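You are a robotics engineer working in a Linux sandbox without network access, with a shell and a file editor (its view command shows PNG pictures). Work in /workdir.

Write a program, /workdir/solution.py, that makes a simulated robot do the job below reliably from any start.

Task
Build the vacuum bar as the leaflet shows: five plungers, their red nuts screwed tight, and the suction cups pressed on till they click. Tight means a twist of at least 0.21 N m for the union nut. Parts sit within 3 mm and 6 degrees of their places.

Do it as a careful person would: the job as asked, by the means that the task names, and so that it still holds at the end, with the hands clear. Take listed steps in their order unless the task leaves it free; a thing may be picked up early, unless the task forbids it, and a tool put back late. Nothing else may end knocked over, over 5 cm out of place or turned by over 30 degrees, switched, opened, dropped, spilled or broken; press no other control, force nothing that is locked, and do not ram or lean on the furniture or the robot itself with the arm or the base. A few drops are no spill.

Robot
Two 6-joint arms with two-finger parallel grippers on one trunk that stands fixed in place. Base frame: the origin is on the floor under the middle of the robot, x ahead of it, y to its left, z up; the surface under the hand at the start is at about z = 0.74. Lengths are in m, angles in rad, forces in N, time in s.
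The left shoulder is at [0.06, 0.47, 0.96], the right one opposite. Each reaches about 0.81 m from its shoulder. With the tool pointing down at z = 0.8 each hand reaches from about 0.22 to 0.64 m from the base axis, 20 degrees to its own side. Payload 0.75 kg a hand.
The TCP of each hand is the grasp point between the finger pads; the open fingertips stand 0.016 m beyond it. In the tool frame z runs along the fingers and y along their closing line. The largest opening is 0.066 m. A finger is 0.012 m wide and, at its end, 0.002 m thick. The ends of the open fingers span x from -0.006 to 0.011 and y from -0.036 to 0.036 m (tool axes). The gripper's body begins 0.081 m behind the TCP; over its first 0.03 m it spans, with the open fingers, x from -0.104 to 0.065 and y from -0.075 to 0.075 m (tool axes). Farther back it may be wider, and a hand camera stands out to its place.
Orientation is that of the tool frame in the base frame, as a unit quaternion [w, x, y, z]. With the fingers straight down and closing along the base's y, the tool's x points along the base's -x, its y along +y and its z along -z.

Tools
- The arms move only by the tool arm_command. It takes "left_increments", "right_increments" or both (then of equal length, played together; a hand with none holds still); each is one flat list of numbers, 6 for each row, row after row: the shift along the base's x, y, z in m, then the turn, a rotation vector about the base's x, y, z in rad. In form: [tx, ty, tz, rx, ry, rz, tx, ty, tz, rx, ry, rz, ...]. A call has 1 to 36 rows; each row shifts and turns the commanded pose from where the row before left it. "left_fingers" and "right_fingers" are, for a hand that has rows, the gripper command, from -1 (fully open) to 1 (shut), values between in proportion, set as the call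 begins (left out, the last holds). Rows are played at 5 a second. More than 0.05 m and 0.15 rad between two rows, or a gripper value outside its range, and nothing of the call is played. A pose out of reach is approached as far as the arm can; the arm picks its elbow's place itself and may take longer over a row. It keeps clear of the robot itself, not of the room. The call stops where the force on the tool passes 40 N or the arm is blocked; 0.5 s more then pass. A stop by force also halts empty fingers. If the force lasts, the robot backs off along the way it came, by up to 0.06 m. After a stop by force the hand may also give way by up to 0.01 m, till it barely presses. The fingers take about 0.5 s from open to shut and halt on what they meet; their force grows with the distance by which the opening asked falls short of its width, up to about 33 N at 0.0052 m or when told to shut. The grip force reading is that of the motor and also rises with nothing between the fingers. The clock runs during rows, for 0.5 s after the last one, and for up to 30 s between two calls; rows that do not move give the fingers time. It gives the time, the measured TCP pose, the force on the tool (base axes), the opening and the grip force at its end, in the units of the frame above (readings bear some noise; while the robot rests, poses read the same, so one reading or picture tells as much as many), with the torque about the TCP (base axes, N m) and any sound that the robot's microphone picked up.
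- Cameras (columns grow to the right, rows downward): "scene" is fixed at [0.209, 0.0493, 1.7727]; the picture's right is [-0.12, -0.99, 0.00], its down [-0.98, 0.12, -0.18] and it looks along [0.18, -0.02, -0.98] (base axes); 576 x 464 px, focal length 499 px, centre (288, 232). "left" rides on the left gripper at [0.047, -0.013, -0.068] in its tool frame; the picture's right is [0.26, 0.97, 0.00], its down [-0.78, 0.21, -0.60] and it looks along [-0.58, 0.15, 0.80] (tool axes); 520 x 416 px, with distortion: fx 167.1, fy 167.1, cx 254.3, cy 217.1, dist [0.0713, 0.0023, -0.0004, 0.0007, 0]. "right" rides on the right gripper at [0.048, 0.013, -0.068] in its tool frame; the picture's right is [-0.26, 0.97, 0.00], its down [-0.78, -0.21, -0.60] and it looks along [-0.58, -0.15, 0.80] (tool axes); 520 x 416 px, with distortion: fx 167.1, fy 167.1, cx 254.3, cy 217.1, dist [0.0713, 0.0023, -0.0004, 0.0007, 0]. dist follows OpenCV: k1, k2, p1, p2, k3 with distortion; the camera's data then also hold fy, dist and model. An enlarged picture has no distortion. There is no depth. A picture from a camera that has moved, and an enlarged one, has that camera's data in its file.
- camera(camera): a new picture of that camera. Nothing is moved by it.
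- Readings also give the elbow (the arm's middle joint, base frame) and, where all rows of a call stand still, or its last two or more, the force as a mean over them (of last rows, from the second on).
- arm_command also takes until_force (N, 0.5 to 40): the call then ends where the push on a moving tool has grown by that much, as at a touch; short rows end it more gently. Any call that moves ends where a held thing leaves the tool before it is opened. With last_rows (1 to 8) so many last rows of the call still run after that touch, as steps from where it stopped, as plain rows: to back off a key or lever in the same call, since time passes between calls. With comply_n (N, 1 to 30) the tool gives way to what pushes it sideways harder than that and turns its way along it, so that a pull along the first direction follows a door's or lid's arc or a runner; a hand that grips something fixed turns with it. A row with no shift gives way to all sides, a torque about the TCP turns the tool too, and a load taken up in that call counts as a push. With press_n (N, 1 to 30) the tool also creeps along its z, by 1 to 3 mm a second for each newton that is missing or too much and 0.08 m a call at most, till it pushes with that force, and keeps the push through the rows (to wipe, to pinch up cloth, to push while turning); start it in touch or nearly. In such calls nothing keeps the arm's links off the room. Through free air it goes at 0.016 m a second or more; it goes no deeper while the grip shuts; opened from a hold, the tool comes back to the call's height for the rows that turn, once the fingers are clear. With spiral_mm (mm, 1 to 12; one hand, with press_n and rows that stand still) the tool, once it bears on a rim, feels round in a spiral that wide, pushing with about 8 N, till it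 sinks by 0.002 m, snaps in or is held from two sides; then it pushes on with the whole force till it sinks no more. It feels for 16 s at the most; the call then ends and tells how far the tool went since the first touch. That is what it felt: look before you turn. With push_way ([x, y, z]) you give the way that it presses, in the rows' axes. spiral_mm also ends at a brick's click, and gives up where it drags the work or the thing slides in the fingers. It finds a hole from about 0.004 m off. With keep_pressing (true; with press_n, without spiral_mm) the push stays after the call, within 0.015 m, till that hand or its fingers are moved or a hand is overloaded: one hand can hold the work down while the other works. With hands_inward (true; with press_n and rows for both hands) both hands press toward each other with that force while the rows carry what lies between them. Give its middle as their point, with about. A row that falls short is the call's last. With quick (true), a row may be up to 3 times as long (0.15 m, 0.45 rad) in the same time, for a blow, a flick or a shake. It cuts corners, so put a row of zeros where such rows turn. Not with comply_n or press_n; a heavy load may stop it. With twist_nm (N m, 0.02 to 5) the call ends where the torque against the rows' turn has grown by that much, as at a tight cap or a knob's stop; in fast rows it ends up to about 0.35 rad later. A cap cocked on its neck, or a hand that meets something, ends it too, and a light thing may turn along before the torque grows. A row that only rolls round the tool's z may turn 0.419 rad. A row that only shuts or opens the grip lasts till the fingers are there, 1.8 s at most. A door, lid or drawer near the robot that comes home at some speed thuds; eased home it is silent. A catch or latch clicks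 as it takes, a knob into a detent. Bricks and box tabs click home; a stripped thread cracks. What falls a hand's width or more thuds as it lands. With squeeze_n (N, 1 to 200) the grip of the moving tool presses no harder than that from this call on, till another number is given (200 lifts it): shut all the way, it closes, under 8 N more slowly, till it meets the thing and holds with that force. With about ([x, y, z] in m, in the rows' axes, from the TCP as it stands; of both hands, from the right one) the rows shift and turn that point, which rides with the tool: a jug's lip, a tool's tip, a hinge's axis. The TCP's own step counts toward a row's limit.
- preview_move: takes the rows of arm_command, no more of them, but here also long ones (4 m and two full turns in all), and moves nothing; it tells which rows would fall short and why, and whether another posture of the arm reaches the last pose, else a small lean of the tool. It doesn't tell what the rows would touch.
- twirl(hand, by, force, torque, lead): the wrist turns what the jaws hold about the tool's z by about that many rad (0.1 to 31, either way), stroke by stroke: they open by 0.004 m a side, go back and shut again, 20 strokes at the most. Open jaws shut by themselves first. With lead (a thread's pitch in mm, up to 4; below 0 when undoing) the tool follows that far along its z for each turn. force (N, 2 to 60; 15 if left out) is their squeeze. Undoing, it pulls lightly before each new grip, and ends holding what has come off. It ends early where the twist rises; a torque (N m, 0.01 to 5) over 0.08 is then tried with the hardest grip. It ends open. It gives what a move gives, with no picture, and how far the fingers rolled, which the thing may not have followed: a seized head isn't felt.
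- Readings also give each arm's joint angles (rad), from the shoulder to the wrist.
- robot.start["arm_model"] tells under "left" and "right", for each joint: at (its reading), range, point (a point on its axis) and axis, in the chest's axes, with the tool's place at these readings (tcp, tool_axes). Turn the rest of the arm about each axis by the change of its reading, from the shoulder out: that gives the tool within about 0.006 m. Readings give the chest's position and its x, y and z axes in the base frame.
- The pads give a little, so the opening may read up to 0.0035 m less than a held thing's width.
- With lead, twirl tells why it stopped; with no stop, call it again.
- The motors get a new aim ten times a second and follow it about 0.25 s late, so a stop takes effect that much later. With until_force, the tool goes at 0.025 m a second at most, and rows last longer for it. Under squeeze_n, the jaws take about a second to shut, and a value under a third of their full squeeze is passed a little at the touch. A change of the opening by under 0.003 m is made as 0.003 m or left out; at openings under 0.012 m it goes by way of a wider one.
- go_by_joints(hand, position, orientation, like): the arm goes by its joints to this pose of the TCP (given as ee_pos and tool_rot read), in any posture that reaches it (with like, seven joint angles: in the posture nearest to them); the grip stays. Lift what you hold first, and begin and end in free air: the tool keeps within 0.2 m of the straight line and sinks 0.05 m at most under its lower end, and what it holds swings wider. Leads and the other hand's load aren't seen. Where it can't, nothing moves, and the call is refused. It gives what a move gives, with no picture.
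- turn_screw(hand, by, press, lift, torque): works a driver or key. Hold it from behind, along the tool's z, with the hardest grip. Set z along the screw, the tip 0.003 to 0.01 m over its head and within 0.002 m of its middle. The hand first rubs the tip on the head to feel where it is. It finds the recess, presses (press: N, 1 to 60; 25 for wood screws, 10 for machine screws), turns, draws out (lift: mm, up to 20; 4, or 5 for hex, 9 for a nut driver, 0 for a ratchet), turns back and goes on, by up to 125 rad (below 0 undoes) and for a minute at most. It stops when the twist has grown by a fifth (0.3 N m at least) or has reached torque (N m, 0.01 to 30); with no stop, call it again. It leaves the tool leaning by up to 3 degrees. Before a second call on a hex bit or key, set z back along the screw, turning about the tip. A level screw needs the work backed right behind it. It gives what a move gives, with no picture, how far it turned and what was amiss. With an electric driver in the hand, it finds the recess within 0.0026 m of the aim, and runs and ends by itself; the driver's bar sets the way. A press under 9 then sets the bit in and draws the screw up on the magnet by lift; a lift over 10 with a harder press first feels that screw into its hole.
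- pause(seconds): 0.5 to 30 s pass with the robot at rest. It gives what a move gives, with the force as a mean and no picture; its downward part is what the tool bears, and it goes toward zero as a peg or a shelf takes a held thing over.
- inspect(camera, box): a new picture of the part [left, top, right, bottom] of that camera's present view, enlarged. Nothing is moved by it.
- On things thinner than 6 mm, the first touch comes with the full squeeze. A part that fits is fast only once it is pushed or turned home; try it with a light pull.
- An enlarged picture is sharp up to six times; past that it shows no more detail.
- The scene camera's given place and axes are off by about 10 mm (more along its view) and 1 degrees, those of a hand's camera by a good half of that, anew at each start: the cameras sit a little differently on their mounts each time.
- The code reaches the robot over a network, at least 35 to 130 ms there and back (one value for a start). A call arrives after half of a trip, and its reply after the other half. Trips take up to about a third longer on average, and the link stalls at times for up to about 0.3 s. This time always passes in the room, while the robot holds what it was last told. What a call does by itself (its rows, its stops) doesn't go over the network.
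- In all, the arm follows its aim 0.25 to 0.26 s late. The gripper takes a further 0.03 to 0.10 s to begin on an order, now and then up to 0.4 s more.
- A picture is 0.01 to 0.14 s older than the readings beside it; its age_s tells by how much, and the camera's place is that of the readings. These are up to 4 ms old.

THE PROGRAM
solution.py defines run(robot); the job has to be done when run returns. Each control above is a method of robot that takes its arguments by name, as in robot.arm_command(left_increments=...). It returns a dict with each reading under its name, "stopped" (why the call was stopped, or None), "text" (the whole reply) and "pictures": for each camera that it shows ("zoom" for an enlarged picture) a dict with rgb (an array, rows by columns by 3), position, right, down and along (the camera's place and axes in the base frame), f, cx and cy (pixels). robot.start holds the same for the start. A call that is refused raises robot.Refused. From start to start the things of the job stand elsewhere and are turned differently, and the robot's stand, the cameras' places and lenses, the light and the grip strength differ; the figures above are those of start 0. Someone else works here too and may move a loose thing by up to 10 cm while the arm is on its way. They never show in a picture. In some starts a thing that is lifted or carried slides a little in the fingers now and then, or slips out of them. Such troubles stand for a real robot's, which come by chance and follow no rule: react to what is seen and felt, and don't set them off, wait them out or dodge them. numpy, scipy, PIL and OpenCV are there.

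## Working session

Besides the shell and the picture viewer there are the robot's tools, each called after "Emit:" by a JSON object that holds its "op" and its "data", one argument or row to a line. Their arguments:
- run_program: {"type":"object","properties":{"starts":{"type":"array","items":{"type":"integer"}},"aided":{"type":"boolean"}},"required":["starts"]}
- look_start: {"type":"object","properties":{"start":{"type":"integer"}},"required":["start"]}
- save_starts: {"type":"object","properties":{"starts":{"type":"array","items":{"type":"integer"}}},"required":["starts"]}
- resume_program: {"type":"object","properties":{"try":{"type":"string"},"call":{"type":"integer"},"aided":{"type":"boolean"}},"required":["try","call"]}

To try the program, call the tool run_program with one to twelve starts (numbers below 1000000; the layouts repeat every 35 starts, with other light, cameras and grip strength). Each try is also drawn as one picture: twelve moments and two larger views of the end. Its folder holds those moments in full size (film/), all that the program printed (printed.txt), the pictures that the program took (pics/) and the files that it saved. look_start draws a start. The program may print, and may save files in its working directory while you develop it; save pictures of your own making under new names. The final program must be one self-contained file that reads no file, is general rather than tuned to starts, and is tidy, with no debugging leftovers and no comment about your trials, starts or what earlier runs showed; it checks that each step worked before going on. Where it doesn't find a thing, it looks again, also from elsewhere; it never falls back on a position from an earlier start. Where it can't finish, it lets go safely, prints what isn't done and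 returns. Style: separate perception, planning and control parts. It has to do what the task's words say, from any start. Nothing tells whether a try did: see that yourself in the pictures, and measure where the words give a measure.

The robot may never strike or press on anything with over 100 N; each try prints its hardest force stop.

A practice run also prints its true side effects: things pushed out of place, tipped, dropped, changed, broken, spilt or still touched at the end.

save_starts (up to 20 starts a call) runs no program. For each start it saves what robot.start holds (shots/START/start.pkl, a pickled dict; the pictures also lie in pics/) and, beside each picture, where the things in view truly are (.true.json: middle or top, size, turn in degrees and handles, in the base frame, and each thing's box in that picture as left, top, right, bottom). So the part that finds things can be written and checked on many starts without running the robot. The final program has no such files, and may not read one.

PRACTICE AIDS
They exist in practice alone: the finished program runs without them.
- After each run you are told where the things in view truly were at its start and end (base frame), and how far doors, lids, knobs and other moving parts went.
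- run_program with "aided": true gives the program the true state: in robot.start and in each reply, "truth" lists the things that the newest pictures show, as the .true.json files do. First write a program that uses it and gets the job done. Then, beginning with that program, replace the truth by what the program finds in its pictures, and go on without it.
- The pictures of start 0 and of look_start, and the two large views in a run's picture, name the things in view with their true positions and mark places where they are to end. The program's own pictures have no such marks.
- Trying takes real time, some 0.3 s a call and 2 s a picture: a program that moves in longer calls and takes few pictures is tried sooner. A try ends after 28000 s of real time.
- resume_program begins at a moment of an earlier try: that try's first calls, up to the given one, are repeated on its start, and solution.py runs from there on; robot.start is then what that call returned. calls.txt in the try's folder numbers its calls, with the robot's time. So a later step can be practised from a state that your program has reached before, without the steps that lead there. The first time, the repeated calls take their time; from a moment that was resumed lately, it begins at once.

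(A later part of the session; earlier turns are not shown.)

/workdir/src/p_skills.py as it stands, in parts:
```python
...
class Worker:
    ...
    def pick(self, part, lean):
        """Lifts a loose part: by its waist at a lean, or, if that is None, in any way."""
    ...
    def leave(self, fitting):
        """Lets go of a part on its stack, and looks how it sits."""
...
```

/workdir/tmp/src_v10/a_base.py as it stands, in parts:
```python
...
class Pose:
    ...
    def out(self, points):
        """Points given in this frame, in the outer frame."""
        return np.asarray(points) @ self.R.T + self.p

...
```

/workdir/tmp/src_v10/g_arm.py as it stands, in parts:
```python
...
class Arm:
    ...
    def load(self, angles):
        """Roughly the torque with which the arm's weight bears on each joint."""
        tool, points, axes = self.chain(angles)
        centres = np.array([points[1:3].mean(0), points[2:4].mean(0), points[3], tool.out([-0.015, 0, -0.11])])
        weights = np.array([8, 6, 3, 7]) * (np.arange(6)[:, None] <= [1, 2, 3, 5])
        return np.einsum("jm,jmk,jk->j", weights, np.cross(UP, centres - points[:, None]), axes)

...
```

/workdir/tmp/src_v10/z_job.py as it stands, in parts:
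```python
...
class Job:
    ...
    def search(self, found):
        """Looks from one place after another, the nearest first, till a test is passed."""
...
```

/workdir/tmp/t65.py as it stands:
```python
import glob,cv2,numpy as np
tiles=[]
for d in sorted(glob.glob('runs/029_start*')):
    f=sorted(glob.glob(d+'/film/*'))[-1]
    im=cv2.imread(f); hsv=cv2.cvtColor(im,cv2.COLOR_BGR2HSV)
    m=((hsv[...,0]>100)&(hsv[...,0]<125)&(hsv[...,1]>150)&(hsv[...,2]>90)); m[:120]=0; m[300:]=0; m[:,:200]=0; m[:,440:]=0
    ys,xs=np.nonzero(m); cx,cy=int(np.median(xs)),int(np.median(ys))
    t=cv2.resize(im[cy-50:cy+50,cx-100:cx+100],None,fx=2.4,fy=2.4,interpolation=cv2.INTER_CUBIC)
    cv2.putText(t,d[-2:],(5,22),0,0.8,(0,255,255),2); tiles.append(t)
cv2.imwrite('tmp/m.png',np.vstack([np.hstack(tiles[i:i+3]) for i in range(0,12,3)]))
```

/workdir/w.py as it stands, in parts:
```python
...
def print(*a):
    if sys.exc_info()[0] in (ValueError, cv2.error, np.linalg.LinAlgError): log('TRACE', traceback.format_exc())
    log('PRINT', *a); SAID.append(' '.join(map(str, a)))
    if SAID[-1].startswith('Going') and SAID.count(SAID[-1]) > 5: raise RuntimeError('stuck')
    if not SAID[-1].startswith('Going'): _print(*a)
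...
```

```bash
cd /workdir; sed -i 's/029_start/030_start/; s/d\[-2:\]/d.split("start")[1]/' tmp/t65.py; python3 tmp/t65.py; ls runs/030_start144/pics | grep png | sort -n | tail -12 | tr '\n' ' '
```

```text
824_zoom.png 828_right.png 829_zoom.png 830_zoom.png 832_zoom.png 837_zoom.png 839_zoom.png 841_zoom.png 843_zoom.png 846_zoom.png 849_zoom.png 852_zoom.png 
```

View /workdir/tmp/m.png

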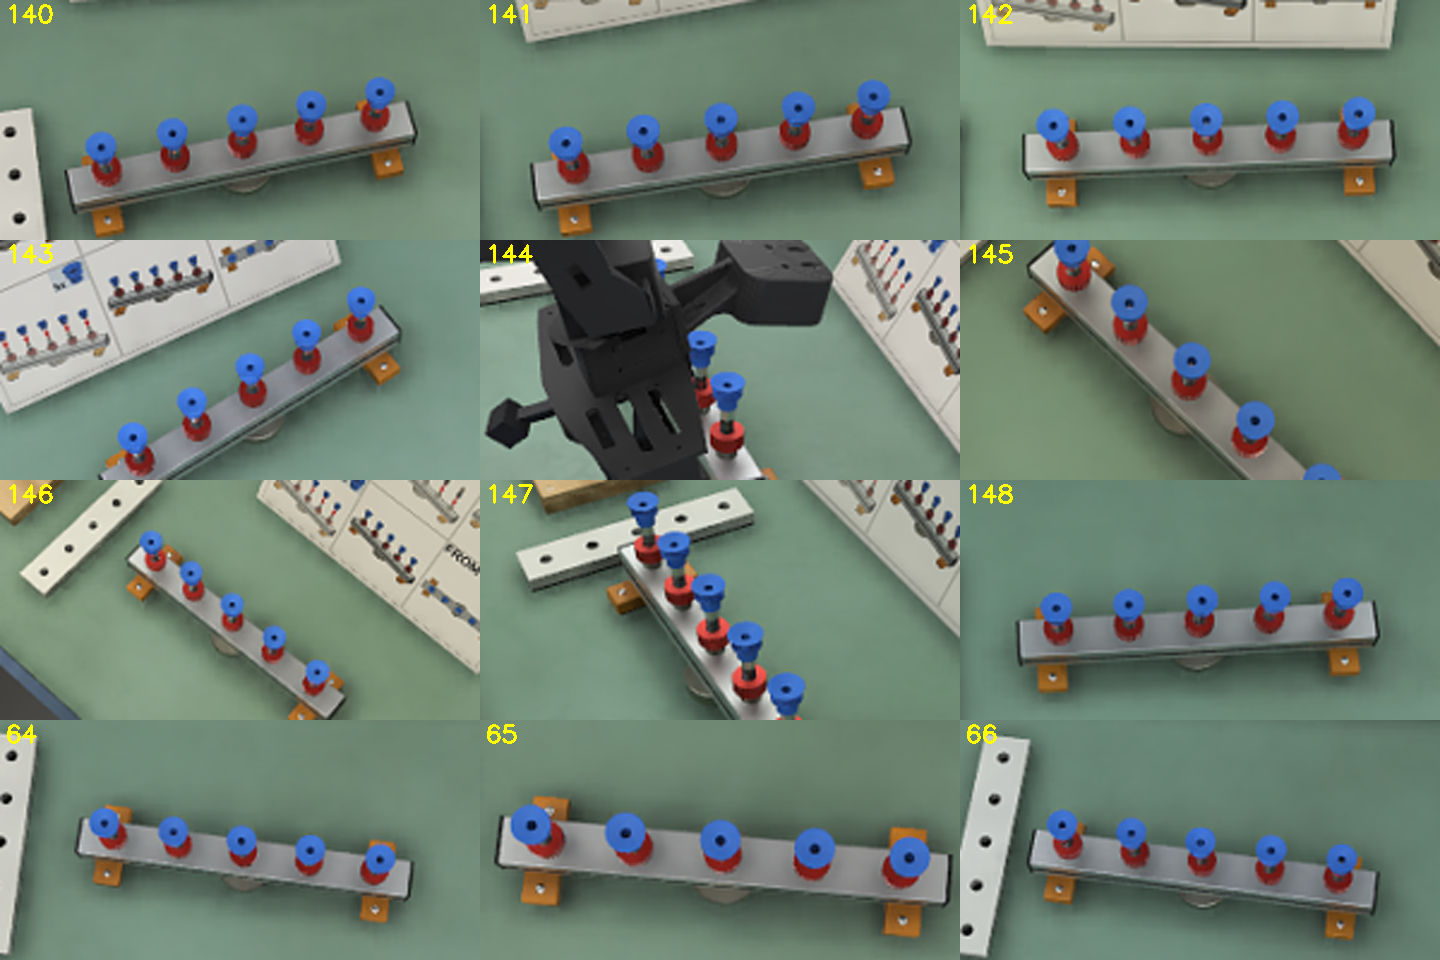

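View /workdir/runs/030_start144/film.png

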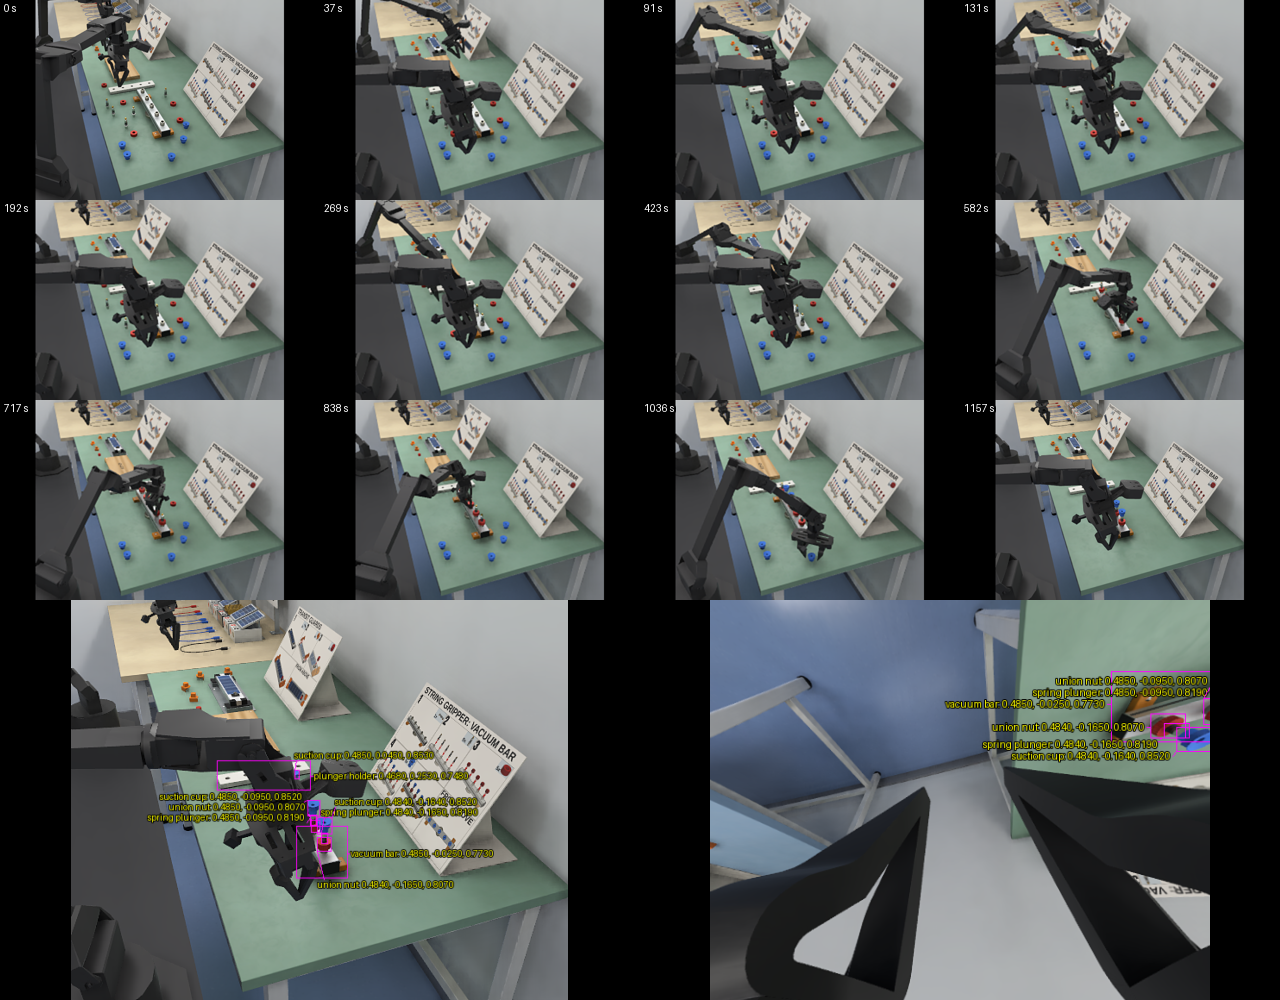

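```bash
cd /workdir; python3 - <<'E'
import glob,cv2,numpy as np
fs=sorted(glob.glob('runs/030_start144/pics/*.png'),key=lambda f:int(f.split('/')[-1].split('_')[0]))
wide=[f for f in fs if 'zoom' not in f]
sel=[wide[-2],wide[-1]]+[f for f in fs if f.split('/')[-1][:3] in('837','852')]
t=[]
for f in sel:
    im=cv2.resize(cv2.imread(f),(750,600),interpolation=cv2.INTER_CUBIC)[::-1,::-1].copy(); cv2.putText(im,f.split("/")[-1][:-4],(5,22),0,0.7,(0,255,255),2); t.append(im)
cv2.imwrite('tmp/m.png',np.vstack([np.hstack(t[:2]),np.hstack(t[2:])]))
E
ls runs/030_start65/pics | grep -E "(left|right).png" | sort -n | tr '\n' ' '; ls runs/030_start65/film
```

```text
000_left.png 000_right.png 005_left.png 008_left.png 010_left.png 024_left.png 033_left.png 036_left.png 040_left.png 046_right.png 049_right.png 051_right.png 058_right.png 062_right.png 068_right.png 071_right.png 076_left.png 099_right.png 131_right.png 141_right.png 144_right.png 148_right.png 169_left.png 194_left.png 220_left.png 244_left.png 269_left.png 287_left.png 318_left.png 454_right.png 560_left.png 630_left.png 698_left.png 766_right.png 796_right.png 826_left.png 856_right.png 875_left.png 915_right.png 920_right.png 923_right.png 00_0s.png
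01_43s.png
02_92s.png
03_143s.png
04_207s.png
05_328s.png
06_452s.png
07_692s.png
08_809s.png
09_948s.png
10_1171s.png
11_1318s.png
```

View /workdir/tmp/m.png

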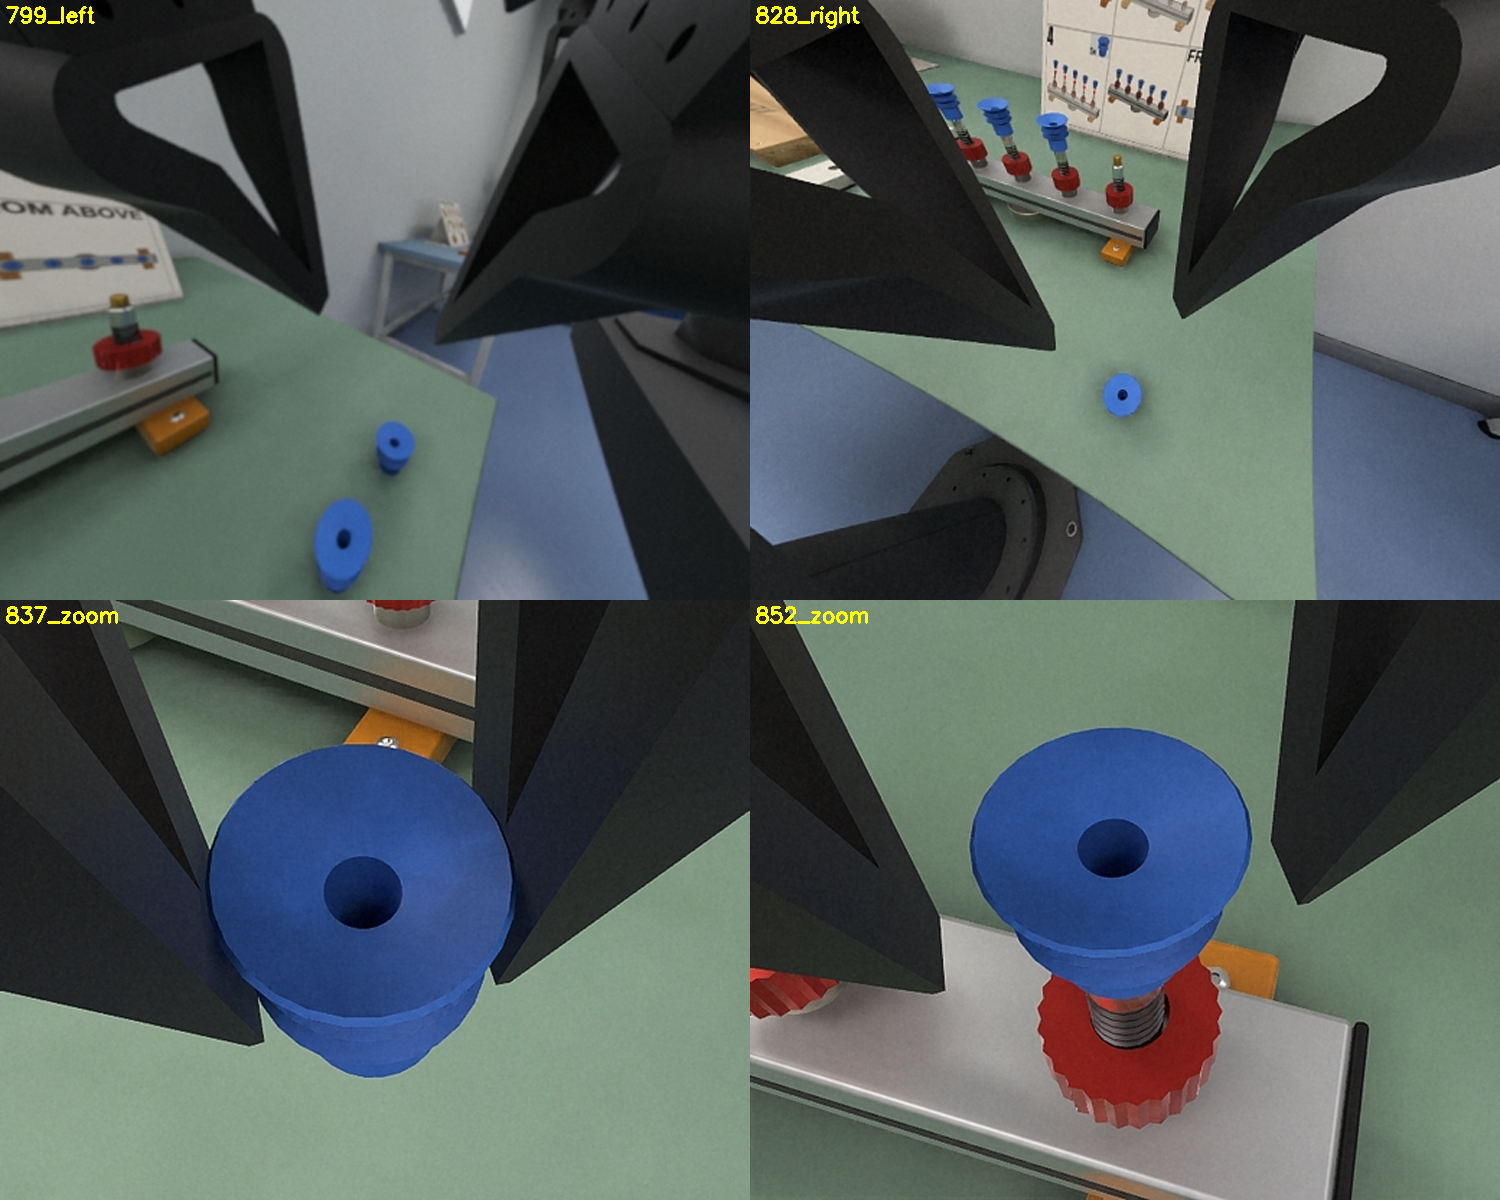

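```bash
cd /workdir; python3 - <<'E'
import glob,cv2,numpy as np
fs=sorted(glob.glob('runs/030_start65/pics/*.png'),key=lambda f:int(f.split('/')[-1].split('_')[0]))
sel=[f for f in fs if 104<=int(f.split('/')[-1].split('_')[0])<=169]
print([f.split('/')[-1][:-4] for f in sel])
sel=[f for f in fs if 108<=int(f.split('/')[-1].split('_')[0])<=153][:24]
t=[]
for f in sel:
    im=cv2.resize(cv2.imread(f),(266,212),interpolation=cv2.INTER_AREA)[::-1,::-1].copy(); cv2.putText(im,f.split("/")[-1][:-4],(5,18),0,0.55,(0,255,255),2); t.append(im)
t+= [np.zeros_like(t[0])]*(-len(t)%6)
cv2.imwrite('tmp/m.png',np.vstack([np.hstack(t[i:i+6]) for i in range(0,len(t),6)]))
E
```

```text
['104_zoom', '109_zoom', '112_zoom', '113_zoom', '114_zoom', '116_zoom', '117_zoom', '119_zoom', '121_zoom', '122_zoom', '123_zoom', '129_zoom', '131_right', '132_zoom', '133_zoom', '134_zoom', '135_zoom', '140_zoom', '141_right', '142_zoom', '144_right', '145_zoom', '148_right', '149_zoom', '151_zoom', '157_zoom', '159_zoom', '165_zoom', '169_left']
```

View /workdir/tmp/m.png

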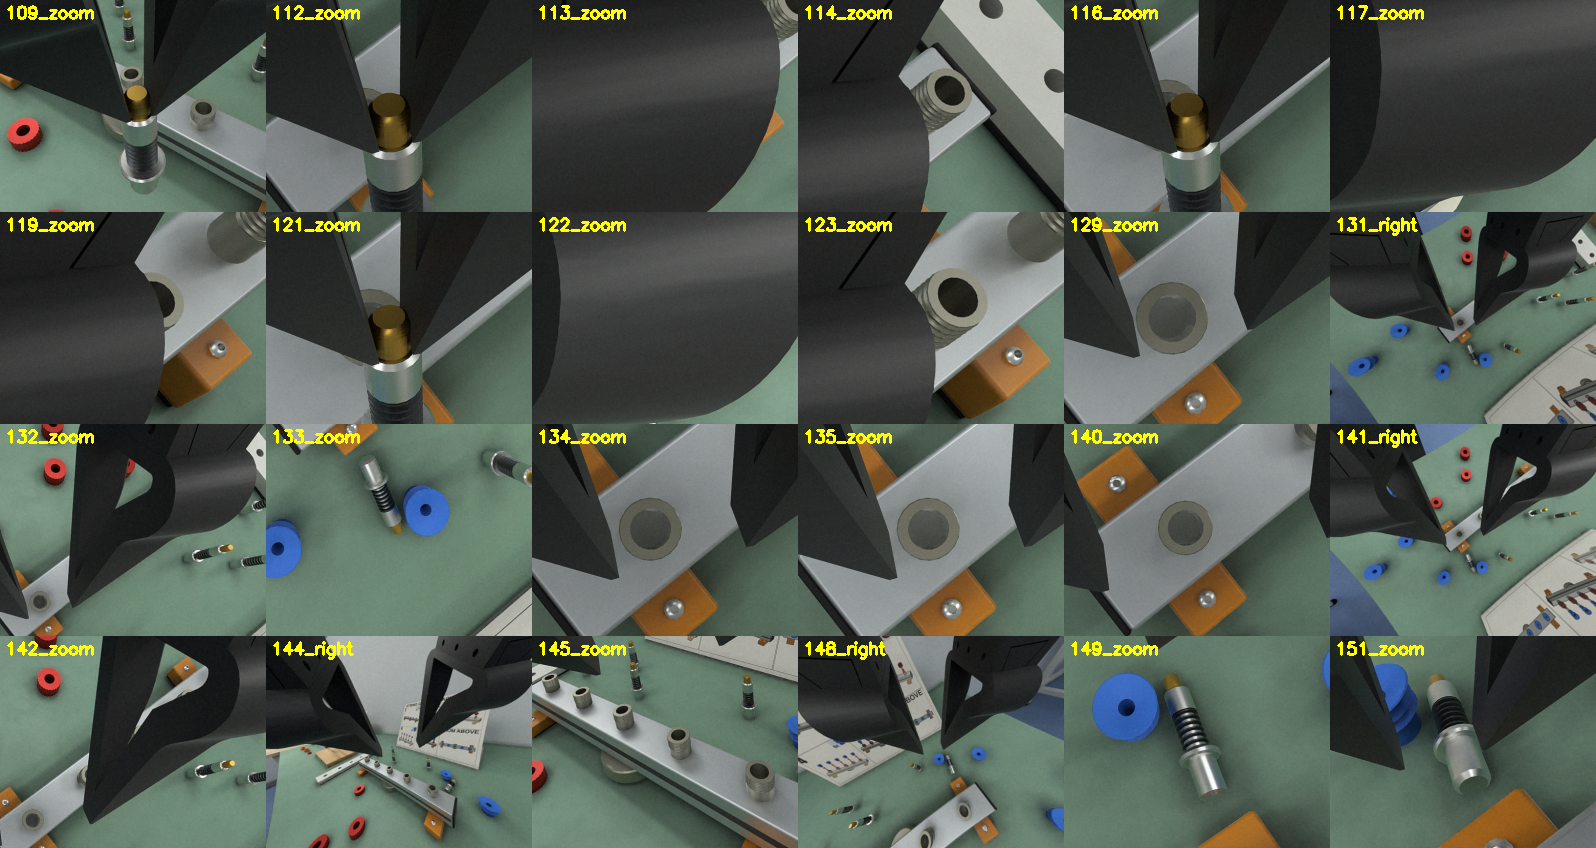

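```bash
cd /workdir; grep -n "def sight_held" -A75 src/i_eye.py; grep -n "def grasp_of" -A22 src/*.py; grep -n "PLUNGER =" -A8 src/d_dims.py
```

```text
231:    def sight_held(self, view=None, blockers=()):
232-        """Measures how the held part sits in the fingers. False if it isn't seen there."""
233-        mount, held = self.world.mount(self.hand.name), self.hand.held
234-        view = view or self.zoom_on(self.in_hand(), 8 * MM)
235-        hidden = self.screen([self.expected(thing) for thing in blockers], bar=False)
236-        forms = [held.squashed(share * Y) for share in (np.arange(4) * 0.055 if held.shape is CUP else [0])]
237-        fits = []
238-        for turns, reach, step in (([-6, 0, 6], 3 * MM, 1), (range(-88, 89, 8), 9 * MM, 2)):
239-            swings = [Pose(np.zeros(3), np.eye(3)).turned(turn * DEG * Y, PINCH) for turn in turns]
240-            guesses = [form.placed_by(mount.inverse() @ swing) for swing in swings for form in forms[::step]]
241-            fits.append(locate(view, guesses, reach, reach / 2, 3 * DEG, hidden))
242-            fit = self.clearest(fits, 0.25)
243-            if fit and fit.score > self.SURE:
244-                break
245-        if not fit and self.believable(fits[0], 0.5, self.FAINT):
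246-            fit = fits[0]
247-        if fit:
248-            self.hand.held = fit.body.placed_by(mount)
249-        return fit is not None
250-
251-    def sight_both(self, stack):
252-        """Measures the held part and a stack; for a hidden one, its neighbours too. False if no stack is seen."""
253-        view = self.zoom_on(self.in_hand() + [self.expected(stack)], 4 * MM)
254-        self.sight_held(view, [stack])
255-        seen = self.sight(stack, view)
256-        if not (seen and stack.parts) and not self.shows(stack, 0.35 if seen else 0.55):
257-            others = sorted(self.world.stacks, key=lambda other: abs(other.number - stack.number))[1:]
258-            for other in list(filter(self.shows, others))[:2]:
259-                seen |= self.sight(other)
260-        return seen
261-
262-    def sight_top(self, stack, highest):
263-        """Measures the level of the nut or cup that tops a stack. False if it isn't seen there."""
264-        top, camera = stack.parts[-1], self.hand.camera
265-        shape, up = top.shape, camera.R[2]
266-        if shape is CUP:
267-            poses = [(shape.home + MM, axis) for axis in (UP, *(UP + 0.11 * circle(6)))]
268-        else:
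269-            poses = [(level, UP) for level in np.arange(shape.home, highest + 6 * MM, 6 * MM)]
270-        guesses = [Body(shape, self.world.body(stack).point(level), axis).seen_from(camera) for level, axis in poses]
271-        view = self.zoom_on([self.expected(stack), guesses[-1]], self.REACH)
272-        fit = locate(view, guesses, self.REACH, 4 * MM, 4 * DEG * (shape is CUP), self.screen_for(stack))
273-        if not self.believable(fit, 0.25):
274-            return False
275-        foot = fit.body.foot
276-        top.level = camera.out(foot)[2] - self.world.body(stack).foot[2]
277-        top.axis = camera.R @ fit.body.axis
278-        below = locate(view, [Body(stack.shape_of(stack.parts[:-1]), foot - top.level * up, up)], 4 * MM, 2 * MM,
279-                       hidden=self.screen_for(stack, [fit.body]))
280-        if self.believable(below, 0.25):
281-            outward = foot - (foot @ up) * up
282-            top.level = (foot * (below.body.foot @ outward) / (foot @ outward) - below.body.foot) @ up
283-        top.level = max(top.level, shape.home - MM)
284-        return self.take(top, fit)
src/k_plan.py:17:def grasp_of(shape, lean, pinch=PINCH):
src/k_plan.py-18-    """A body in the tool's frame whose axis leans by some angle from the fingers'."""
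src/k_plan.py-19-    axis = -np.array([np.sin(lean), 0, np.cos(lean)])
src/k_plan.py-20-    return Body(shape, pinch - shape.grip_height * axis, axis)
src/k_plan.py-21-
src/k_plan.py-22-
src/k_plan.py-23-def lean_of(held):
src/k_plan.py-24-    return float(np.arctan2(-held.axis[0], -held.axis[2]))
src/k_plan.py-25-
src/k_plan.py-26-
src/k_plan.py-27-def hold_pose(held, target, closing):
src/k_plan.py-28-    """The tool's pose that has a held body at the target, the fingers closing toward an azimuth."""
src/k_plan.py-29-    R = axes_of(target.axis, heading(closing)) @ axes_of(held.axis, Y).T
src/k_plan.py-30-    return Pose(target.foot - R @ held.foot, R)
src/k_plan.py-31-
src/k_plan.py-32-
src/k_plan.py-33-def above_table(pose, table_z, gap=0.0):
src/k_plan.py-34-    """The pose or array of poses, raised where the fingertips would touch the table."""
src/k_plan.py-35-    tips = np.vstack([finger_corners(gap, side, back=0) for side in (-1, 1)])
src/k_plan.py-36-    lowest = pose.p[..., 2] + (pose.R[..., 2, :] @ tips.T).min(-1)
src/k_plan.py-37-    return pose.shifted(np.maximum(table_z + 0.8 * MM - lowest, 0)[..., None] * UP)
src/k_plan.py-38-
src/k_plan.py-39-
1:PLUNGER = Shape(
2-    "plunger",
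3-    corners=[(0, 0), (5, 0), (5.95, 0.7), (5.95, 15.8), (9, 16.3), (9, 17.8), (8.3, 18.7), (5.45, 18.7), (5.45, 37.5),
4-             (6, 37.5), (6, 48.7), (5.2, 49.8), (3.85, 49.8), (3.85, 56.9), (3, 57.8), (0, 57.8)],
5-    rims=[(5.95, 0.7), (9, 16.3), (9, 17.8), (8.3, 18.7), (6, 37.5), (6, 48.7), (3.85, 49.8), (3.85, 56.9), (3, 57.8)],
6-    flanks=[(5.95, 0.7, 5.95, 15.8), (6, 37.5, 6, 48.7), (3.85, 49.8, 3.85, 56.9)],
7-    mark=42, paint=("brass", 2, 54), tilts=(0, 95.6), waist=(43, 12), home=1.9)
8-NUT = Shape(
9-    "nut",
```

```bash
cd /workdir; python3 - <<'E'
import glob,cv2,numpy as np,json
fs=sorted(glob.glob('runs/030_start65/pics/*.png'),key=lambda f:int(f.split('/')[-1].split('_')[0]))
sel=[f for f in fs if 76<=int(f.split('/')[-1].split('_')[0])<=112]
t=[]
for f in sel:
    j=json.load(open(f[:-4]+'.json')); print(f.split('/')[-1],j['position'],j['along'],j['f'])
for f in sel[-12:]:
    im=cv2.resize(cv2.imread(f),(400,320),interpolation=cv2.INTER_AREA)[::-1,::-1].copy(); cv2.putText(im,f.split("/")[-1][:-4],(5,18),0,0.55,(0,255,255),2); t.append(im)
t+= [np.zeros_like(t[0])]*(-len(t)%4)
cv2.imwrite('tmp/m.png',np.vstack([np.hstack(t[i:i+4]) for i in range(0,len(t),4)]))
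E
```

```text
076_left.png [0.5206, 0.1185, 0.9547] [0.6756, -0.4982, -0.5435] 167.1
077_zoom.png [0.5207, 0.1185, 0.9547] [0.6758, -0.4982, -0.5433] 587.6
078_zoom.png [0.5208, 0.1185, 0.9547] [0.676, -0.4983, -0.5429] 1040.3
080_zoom.png [0.5228, 0.121, 0.8243] [0.683, -0.491, -0.5408] 737.0
086_zoom.png [0.5223, 0.1185, 0.9564] [0.6782, -0.5082, -0.5306] 703.1
089_zoom.png [0.2766, -0.0259, 0.8221] [0.5203, -0.671, -0.5282] 713.6
095_zoom.png [0.2788, -0.0244, 0.9529] [0.5286, -0.6496, -0.5466] 1039.4
099_right.png [0.3387, -0.0399, 0.9658] [0.5719, 0.4363, -0.6946] 167.1
100_zoom.png [0.3387, -0.0399, 0.9658] [0.5719, 0.4363, -0.6946] 513.0
101_zoom.png [0.3388, -0.0398, 0.9658] [0.572, 0.4363, -0.6946] 1011.0
104_zoom.png [0.3402, -0.0407, 0.874] [0.5803, 0.4355, -0.6881] 696.7
109_zoom.png [0.3387, -0.044, 1.0035] [0.5796, 0.4335, -0.69] 624.7
112_zoom.png [0.4832, -0.0704, 0.9738] [-0.0373, 0.1792, -0.9831] 1015.4
```

View /workdir/tmp/m.png

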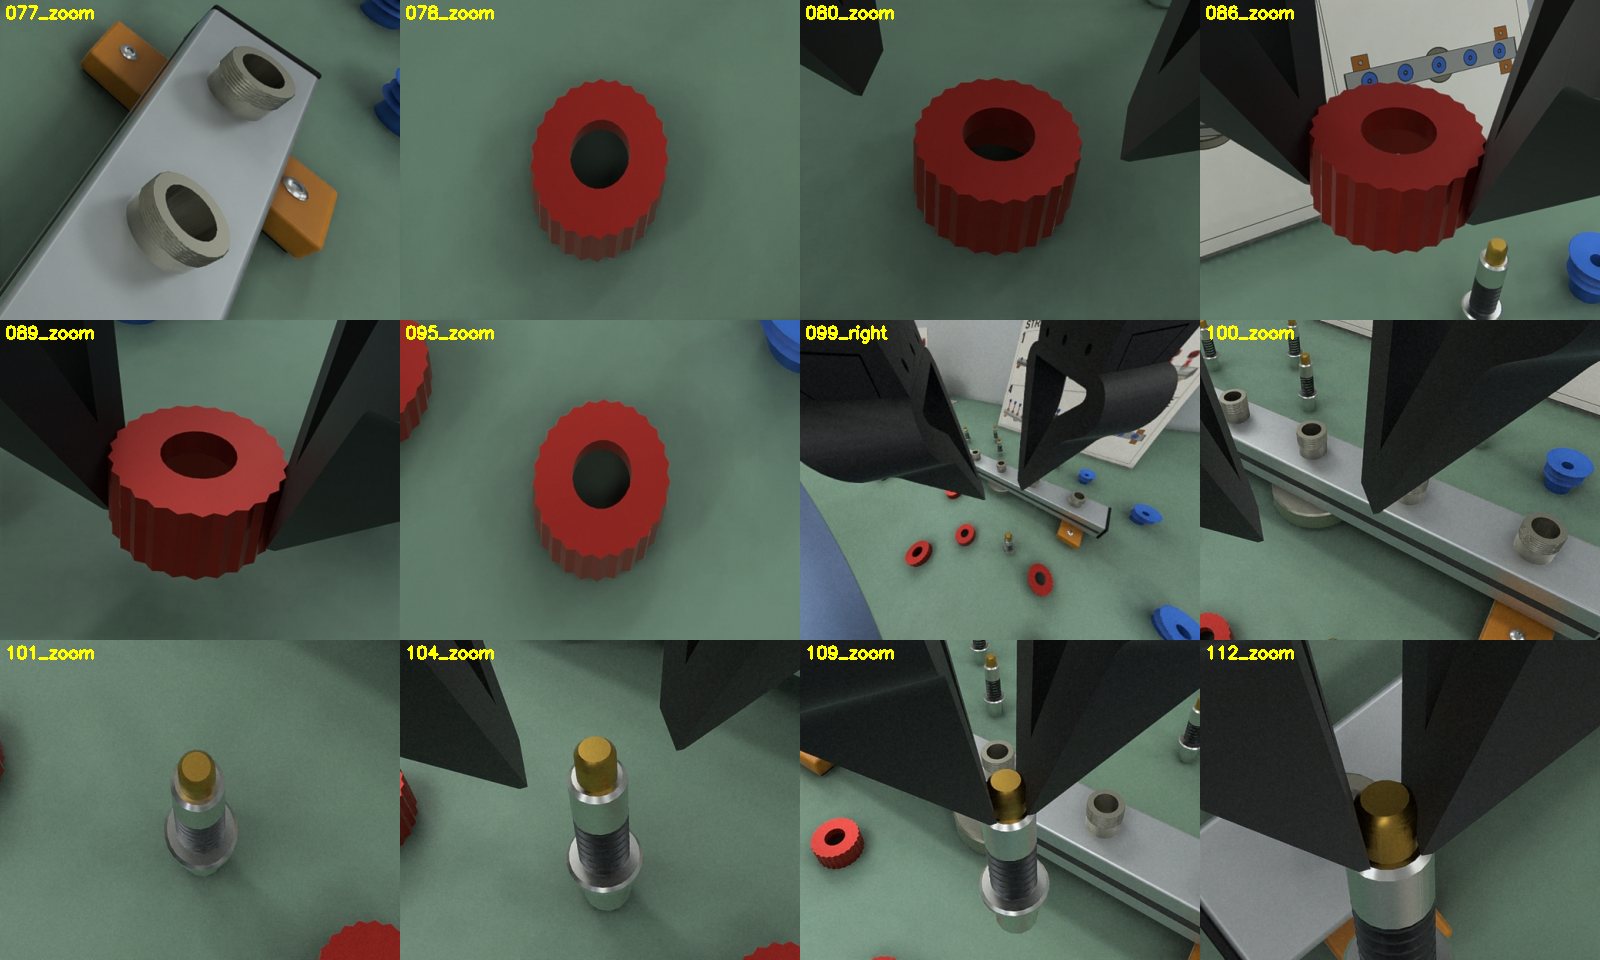

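```bash
cd /workdir; sed -n 1,75p src/i_eye.py; grep -n "def locate" -A28 src/e_fit.py; grep -n "def clearest" -B14 -A10 src/i_eye.py | sed -n 1,5p
```

```text
# ======================================================================
# Perception: looking through a hand's camera
# ======================================================================

class Eye:
    """Looks through one hand's camera, and tells the world what it sees."""
    FAINT, GOOD = 0.3, 0.38  # scores of fits: enough to show that a known thing is there, and to measure it
    CLEAR, SURE = 0.45, 0.55  # enough for a new thing, and to look no further
    REACH = 10 * MM  # how far from its expected place a thing is sought in a close look

    def __init__(self, robot, world, hand):
        self.robot, self.world, self.hand = robot, world, hand
        self.lens = hand.arm.wide_view
        self.gains = white_balance(self.lens)
        self.calibrated = False

    def view_of(self, picture):
        view = View(picture, self.gains)
        self.hand.note_picture(view)
        return view

    def wide(self):
        return self.view_of(self.robot.camera(camera=self.hand.name)["pictures"][self.hand.name])

    def zoom(self, points, margin):
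        """An enlarged picture of some points (camera's frame) and a margin round them."""
        points = np.asarray(points)
        pixels = self.lens.project(np.vstack([points + margin * way for way in (X, Y, -X, -Y)]))
        low, high, size = pixels.min(0), pixels.max(0), self.lens.size
        half = size / 2 * np.clip(np.max((high - low) / size), 1 / 6, 0.7)
        middle = np.clip((low + high) / 2, half, size - half)
        box = [int(round(value)) for value in np.r_[middle - half, middle + half]]
        return self.view_of(self.robot.inspect(camera=self.hand.name, box=box)["pictures"]["zoom"])

    def zoom_on(self, bodies, margin):
        ends = [body.point(height) for body in bodies for height in (0, body.shape.height)]
        return self.zoom(ends, max(body.shape.radius for body in bodies) + margin)

    def expected(self, thing):
        """The body of a thing, in the camera's frame."""
        return self.world.body(thing).seen_from(self.hand.camera)

    def in_hand(self):
        """What the fingers hold, in the camera's frame."""
        return [self.hand.held.seen_from(self.world.mount(self.hand.name))] if self.hand.held else []

    def screen(self, bodies=(), bar=True):
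        """A test for the points behind the fingers, the bar or some bodies (all in the camera's frame)."""
        tests = [finger_shadow(self.world.mount(self.hand.name), self.hand.gap)] + [body.hides for body in bodies]
        if bar and self.world.bar_known:
            tests.append(bar_shadow(self.hand.camera.inverse() @ self.world.bar_frame()))
        return lambda points: np.any([test(points) for test in tests], axis=0)

    def screen_for(self, thing, more=()):
        """A test for the points of a thing that anything else hides."""
        camera, sight = self.hand.camera, unit(self.expected(thing).mark)
        others = [body.seen_from(camera) for body in self.world.bodies([thing])]
        near = [body for body in others if length(cross(sight, body.mark)) < 0.06]
        return self.screen(near + self.in_hand() + list(more), bar=isinstance(thing, Part))

    def believable(self, fit, share=0.5, score=GOOD):
        return fit is not None and fit.score > score and fit.share > share

    def clearest(self, fits, share=0.5):
        """The best of some fits, or None if even that isn't clear."""
        fits = [fit for fit in fits if self.believable(fit, share, self.CLEAR)]
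        return max(fits, key=lambda fit: fit.score, default=None)

    def match(self, candidates):
        return self.world.match(self.hand.name, self.hand.angles, candidates)

    def tell(self, pairs):
        self.world.update(self.hand.name, self.hand.angles, pairs)

    def calibrate(self):
106:def locate(view, guesses, reach, depth_spread, lean_spread=0.0, hidden=None):
107-    """The best fit that grows from any of some guesses, or None."""
108-    steps = min(round(depth_spread / length(guesses[0].mark) / 0.03), 5)
109-    found = []
110-    for guess in guesses:
111-        depths = [search_body(view, guess.moved(guess.mark * (1 + 0.03 * step), guess.axis), reach, hidden)
112-                  for step in range(-steps, steps + 1)]
113-        depths.sort(key=lambda pair: -pair[0])
114-        found += [(response - 0.3 * rank, body) for rank, (response, body) in enumerate(depths)]
115-    found.sort(key=lambda pair: -pair[0])
116-    fits = [fit_body(view, body, depth_spread, lean_spread, hidden) for _, body in found[:3 + 3 * (len(guesses) > 6)]]
117-    return max((fit for fit in fits if fit), key=lambda fit: fit.score, default=None)
118-
119-
120-def finger_corners(gap, side, back=35):
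121-    """Corners of a finger's last stretch (back millimetres long) in the tool's frame."""
122-    corners = [(x, side * (y + gap / 2 / MM), 16 - depth)
123-               for depth in (0, back)
124-               for x in (-1.86 - 0.345 * depth, 8.01 + 0.204 * depth)
125-               for y in (0.03 + 0.092 * depth, 1.59 + 0.432 * depth)]
126-    return np.array(corners) * MM
127-
128-
129-def finger_shadow(mount, gap):
130-    """A test for the points (camera's frame) that lie behind the fingers."""
131-    hulls = []
132-    for side in (-1, 1):
133-        corners = mount.into(finger_corners(gap, side, back=55))
134-        flat = corners[:, :2] / corners[:, 2:]
50-        if bar and self.world.bar_known:
51-            tests.append(bar_shadow(self.hand.camera.inverse() @ self.world.bar_frame()))
52-        return lambda points: np.any([test(points) for test in tests], axis=0)
53-
54-    def screen_for(self, thing, more=()):
```

```bash
cd /workdir; cat > tmp/t67.py <<'E'
import glob,re
n=0
for f in sorted(glob.glob('runs/0[12][0-9]_*/out.txt')):
    if int(f[5:8])<19: continue
    L=open(f).read().split('\n')
    for i,l in enumerate(L):
        g=re.search(r'\.pick\(Part\((\w+)\),(\S+)\)',l)
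        if not g: continue
        gaps=[];
        for m in L[i+1:i+90]:
            if '.pick(' in m or 'CHECKPOINT' in m or '.leave(' in m: break
            h=re.search(r'gap (\S+)',m)
            if h and ' . ' in m and (gaps or 'squeeze' in m): gaps.append(float(h.group(1)))
            h=re.search(r'sight_held\S* -> (\w+) pinch \[(\S+) (\S+) (\S+)\] axis \[(\S+) (\S+)\].* (\S+)/(\S+)$',m)
            if h and gaps:
                n+=1
                p=[float(x) for x in h.groups()[1:4]]
                if g.group(2)!='None' and (h.group(1)=='False' or max(map(abs,p))>4.5 or g.group(1)=='plunger' and gaps[-1]<9):
                    print(f[5:17],g.group(1),g.group(2),gaps[0],gaps[-1],m.strip()[:110]); break
print(n)
E
python3 tmp/t67.py | cut -c1-170 | tail -50
```

```text
019_start10/ cup 0.6109 24.1 26.3 [869]    r.sight_held(.,(Stack(2,2))) -> False pinch [-0.1 -0.3 -2.6] axis [52.3 1.0] sq 0.00 tilt [-0.1 -0.2]
019_start13/ cup 0.5236 24.1 26.6 [862]   r.sight_held(.,(Stack(1,2))) -> False pinch [1.1 0.0 -2.9] axis [42.5 -0.9] sq 0.00 tilt [-0.2 -0.0] 0
019_start15/ cup 0.2618 23.9 25.7 [922]    l.sight_held(.,(Stack(4,2))) -> True pinch [1.5 -0.1 -4.7] axis [41.2 1.1] sq 0.00 tilt [3.9 -3.9] 0.
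019_start15/ cup 0.7854 24.4 24.4 [961]  l.sight_held(.,(Stack(4,2))) -> False pinch [1.2 -0.1 -1.4] axis [46.2 -0.3] sq 0.11 tilt [0.3 0.1] 0.4
019_start15/ cup 0.5236 24.2 26.8 [1014]   r.sight_held(.,(Stack(3,2))) -> False pinch [0.4 -0.2 -2.5] axis [40.2 1.0] sq 0.00 tilt [-0.2 -0.3] 
019_start2/o cup 0.1745 22.6 25.1 [1042]    r.sight_held(.,(Stack(2,2))) -> True pinch [0.1 -0.1 -4.7] axis [13.3 -0.1] sq 0.00 tilt [1.8 2.8] 0
019_start2/o cup 0.1745 23.2 25.4 [1112]   r.sight_held(.,(Stack(2,2))) -> True pinch [0.4 0.0 -4.6] axis [18.0 -0.7] sq 0.00 tilt [-0.2 0.5] 0.
019_start2/o cup 0.4363 23.9 25.7 [1326]    r.sight_held(.,(Stack(1,2))) -> True pinch [3.5 0.2 -6.5] axis [46.0 0.5] sq 0.06 tilt [4.5 4.3] 0.6
019_start6/o nut 0.1745 29.0 29.0 [586]  r.sight_held(.,(Stack(0,1))) -> True pinch [0.1 -0.0 4.6] axis [9.4 -0.2] sq 0.00 tilt [-0.2 -0.4] 0.70
019_start6/o cup 0.2618 23.2 25.4 [729]    r.sight_held(.,(Stack(1,2))) -> True pinch [2.5 0.1 -4.7] axis [29.5 0.1] sq 0.00 tilt [2.7 3.5] 0.79
019_start6/o cup 0.4363 23.0 22.1 [780]  r.sight_held(.,(Stack(2,2))) -> True pinch [-0.5 0.0 -6.8] axis [22.7 -0.7] sq 0.11 tilt [0.3 -2.4] 0.7
019_start6/o cup 0.7854 24.3 23.2 [808]  r.sight_held(.,(Stack(3,2))) -> False pinch [0.1 -0.1 -0.7] axis [47.3 -0.1] sq 0.11 tilt [0.2 0.0] 0.3
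019_start6/o cup 0.08727 23.6 25.0 [877]    l.sight_held(.,(Stack(4,2))) -> True pinch [-0.1 -0.0 -5.9] axis [31.3 1.6] sq 0.00 tilt [4.2 -5.6] 0
019_start7/o cup 0 23.4 25.1 [865]    l.sight_held(.,(Stack(4,2))) -> True pinch [2.0 0.1 -5.9] axis [27.6 -0.3] sq 0.00 tilt [8.9 -3.8] 0.
019_start8/o cup 0.5236 23.5 26.0 [629]   r.sight_held(.,(Stack(2,2))) -> True pinch [-4.6 -0.1 -2.6] axis [29.6 -1.1] sq 0.00 tilt [-1.4 -1.6] 
019_start8/o cup 0.2618 23.2 22.3 [847]  l.sight_held() -> True pinch [-2.8 -0.1 -5.9] axis [13.6 0.4] sq 0.11 tilt [0.8 1.7] 0.79/0.74
020_start35/ cup 0.08727 22.3 22.3 [792]  r.sight_held() -> True pinch [-3.0 -0.1 -5.1] axis [4.2 0.2] sq 0.11 tilt [-0.1 0.1] 0.70/0.74
020_start40/ cup 0.08727 23.5 22.3 [1184]  l.sight_held(.,(Stack(4,2))) -> True pinch [-0.5 -0.0 -5.4] axis [3.6 -1.3] sq 0.11 tilt [-1.1 -0.7] 0
020_start54/ plunger 0 10.6 10.6 [175]  l.sight_held(.,(Stack(4,0))) -> True pinch [-0.8 0.2 9.6] axis [0.5 0.4] sq 0.00 tilt [0.2 -0.2] 0.45/0
020_start54/ cup 0.08727 22.4 22.4 [1089]  l.sight_held() -> True pinch [-1.9 0.0 -4.9] axis [4.0 0.4] sq 0.11 tilt [0.0 0.8] 0.75/0.71
022_start49/ plunger 2.007 10.6 10.6 [155]  l.sight_held() -> False pinch [-0.8 -0.1 -1.8] axis [108.9 -0.8] sq 0.00 tilt [-57.0 0.3] 0.24/0.84
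022_start78/ plunger 1.833 10.4 10.4 [340]  r.sight_held() -> False pinch [1.1 0.1 -2.3] axis [98.2 -0.2] sq 0.00 tilt [-49.5 28.4] 0.24/0.82
023_start106 cup 0.4363 22.7 22.7 [851]  l.sight_held() -> True pinch [-2.0 -0.0 -5.4] axis [24.0 -0.5] sq 0.11 tilt [-1.1 -0.1] 0.76/0.75
023_start109 plunger -0.08727 10.6 6.7 [133]  l.sight_held() -> False pinch [0.6 0.1 0.4] axis [-4.8 -0.1] sq 0.00 tilt [0.2 0.2] 0.28/0.67
023_start122 cup 0.3491 23.0 22.3 [96]  r.sight_held() -> True pinch [-2.3 -0.1 -5.6] axis [16.9 0.2] sq 0.11 tilt [-2.8 -1.2] 0.79/0.73
023_start123 cup 0.1745 23.5 24.9 [765]    r.sight_held(.,(Stack(2,2))) -> True pinch [-0.2 -0.2 -4.8] axis [13.1 0.2] sq 0.00 tilt [2.0 2.0] 0.
023_start124 plunger -0.8727 10.6 10.6 [229]   l.sight_held(.,(Stack(1,0))) -> False pinch [0.6 0.3 1.9] axis [-56.0 1.8] sq 0.00 tilt [0.0 -0.0] 0.1
023_start124 plunger -0.8727 10.6 10.6 [323]   l.sight_held(.,(Stack(1,0))) -> False pinch [0.2 0.3 2.3] axis [-56.0 1.6] sq 0.00 tilt [-0.1 -0.2] 0.
023_start124 plunger 0.3491 10.6 10.6 [468]   l.sight_held(.,(Stack(1,0))) -> False pinch [-4.1 0.1 -3.9] axis [53.3 -0.3] sq 0.00 tilt [-1.4 1.7] 0
027_start22/ cup 1.658 22.3 22.3 [92]  r.sight_held() -> True pinch [-4.7 -0.1 -3.0] axis [95.1 0.3] sq 0.11 tilt [24.5 50.9] 0.74/0.79
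027_start26/ cup 1.92 24.5 23.8 [126]  r.sight_held() -> False pinch [1.6 -0.0 -1.6] axis [111.2 -0.1] sq 0.11 tilt [43.0 25.0] 0.26/0.77
027_start26/ cup 0.3491 23.5 25.2 [637]    r.sight_held(.,(Stack(1,2))) -> True pinch [-1.5 0.0 -5.0] axis [22.4 -0.0] sq 0.00 tilt [1.3 1.4] 0.
027_start29/ cup -1.833 23.8 22.8 [824]  l.sight_held() -> True pinch [4.7 0.0 1.2] axis [-102.5 -0.6] sq 0.11 tilt [-28.6 -48.5] 0.86/0.88
3810
```

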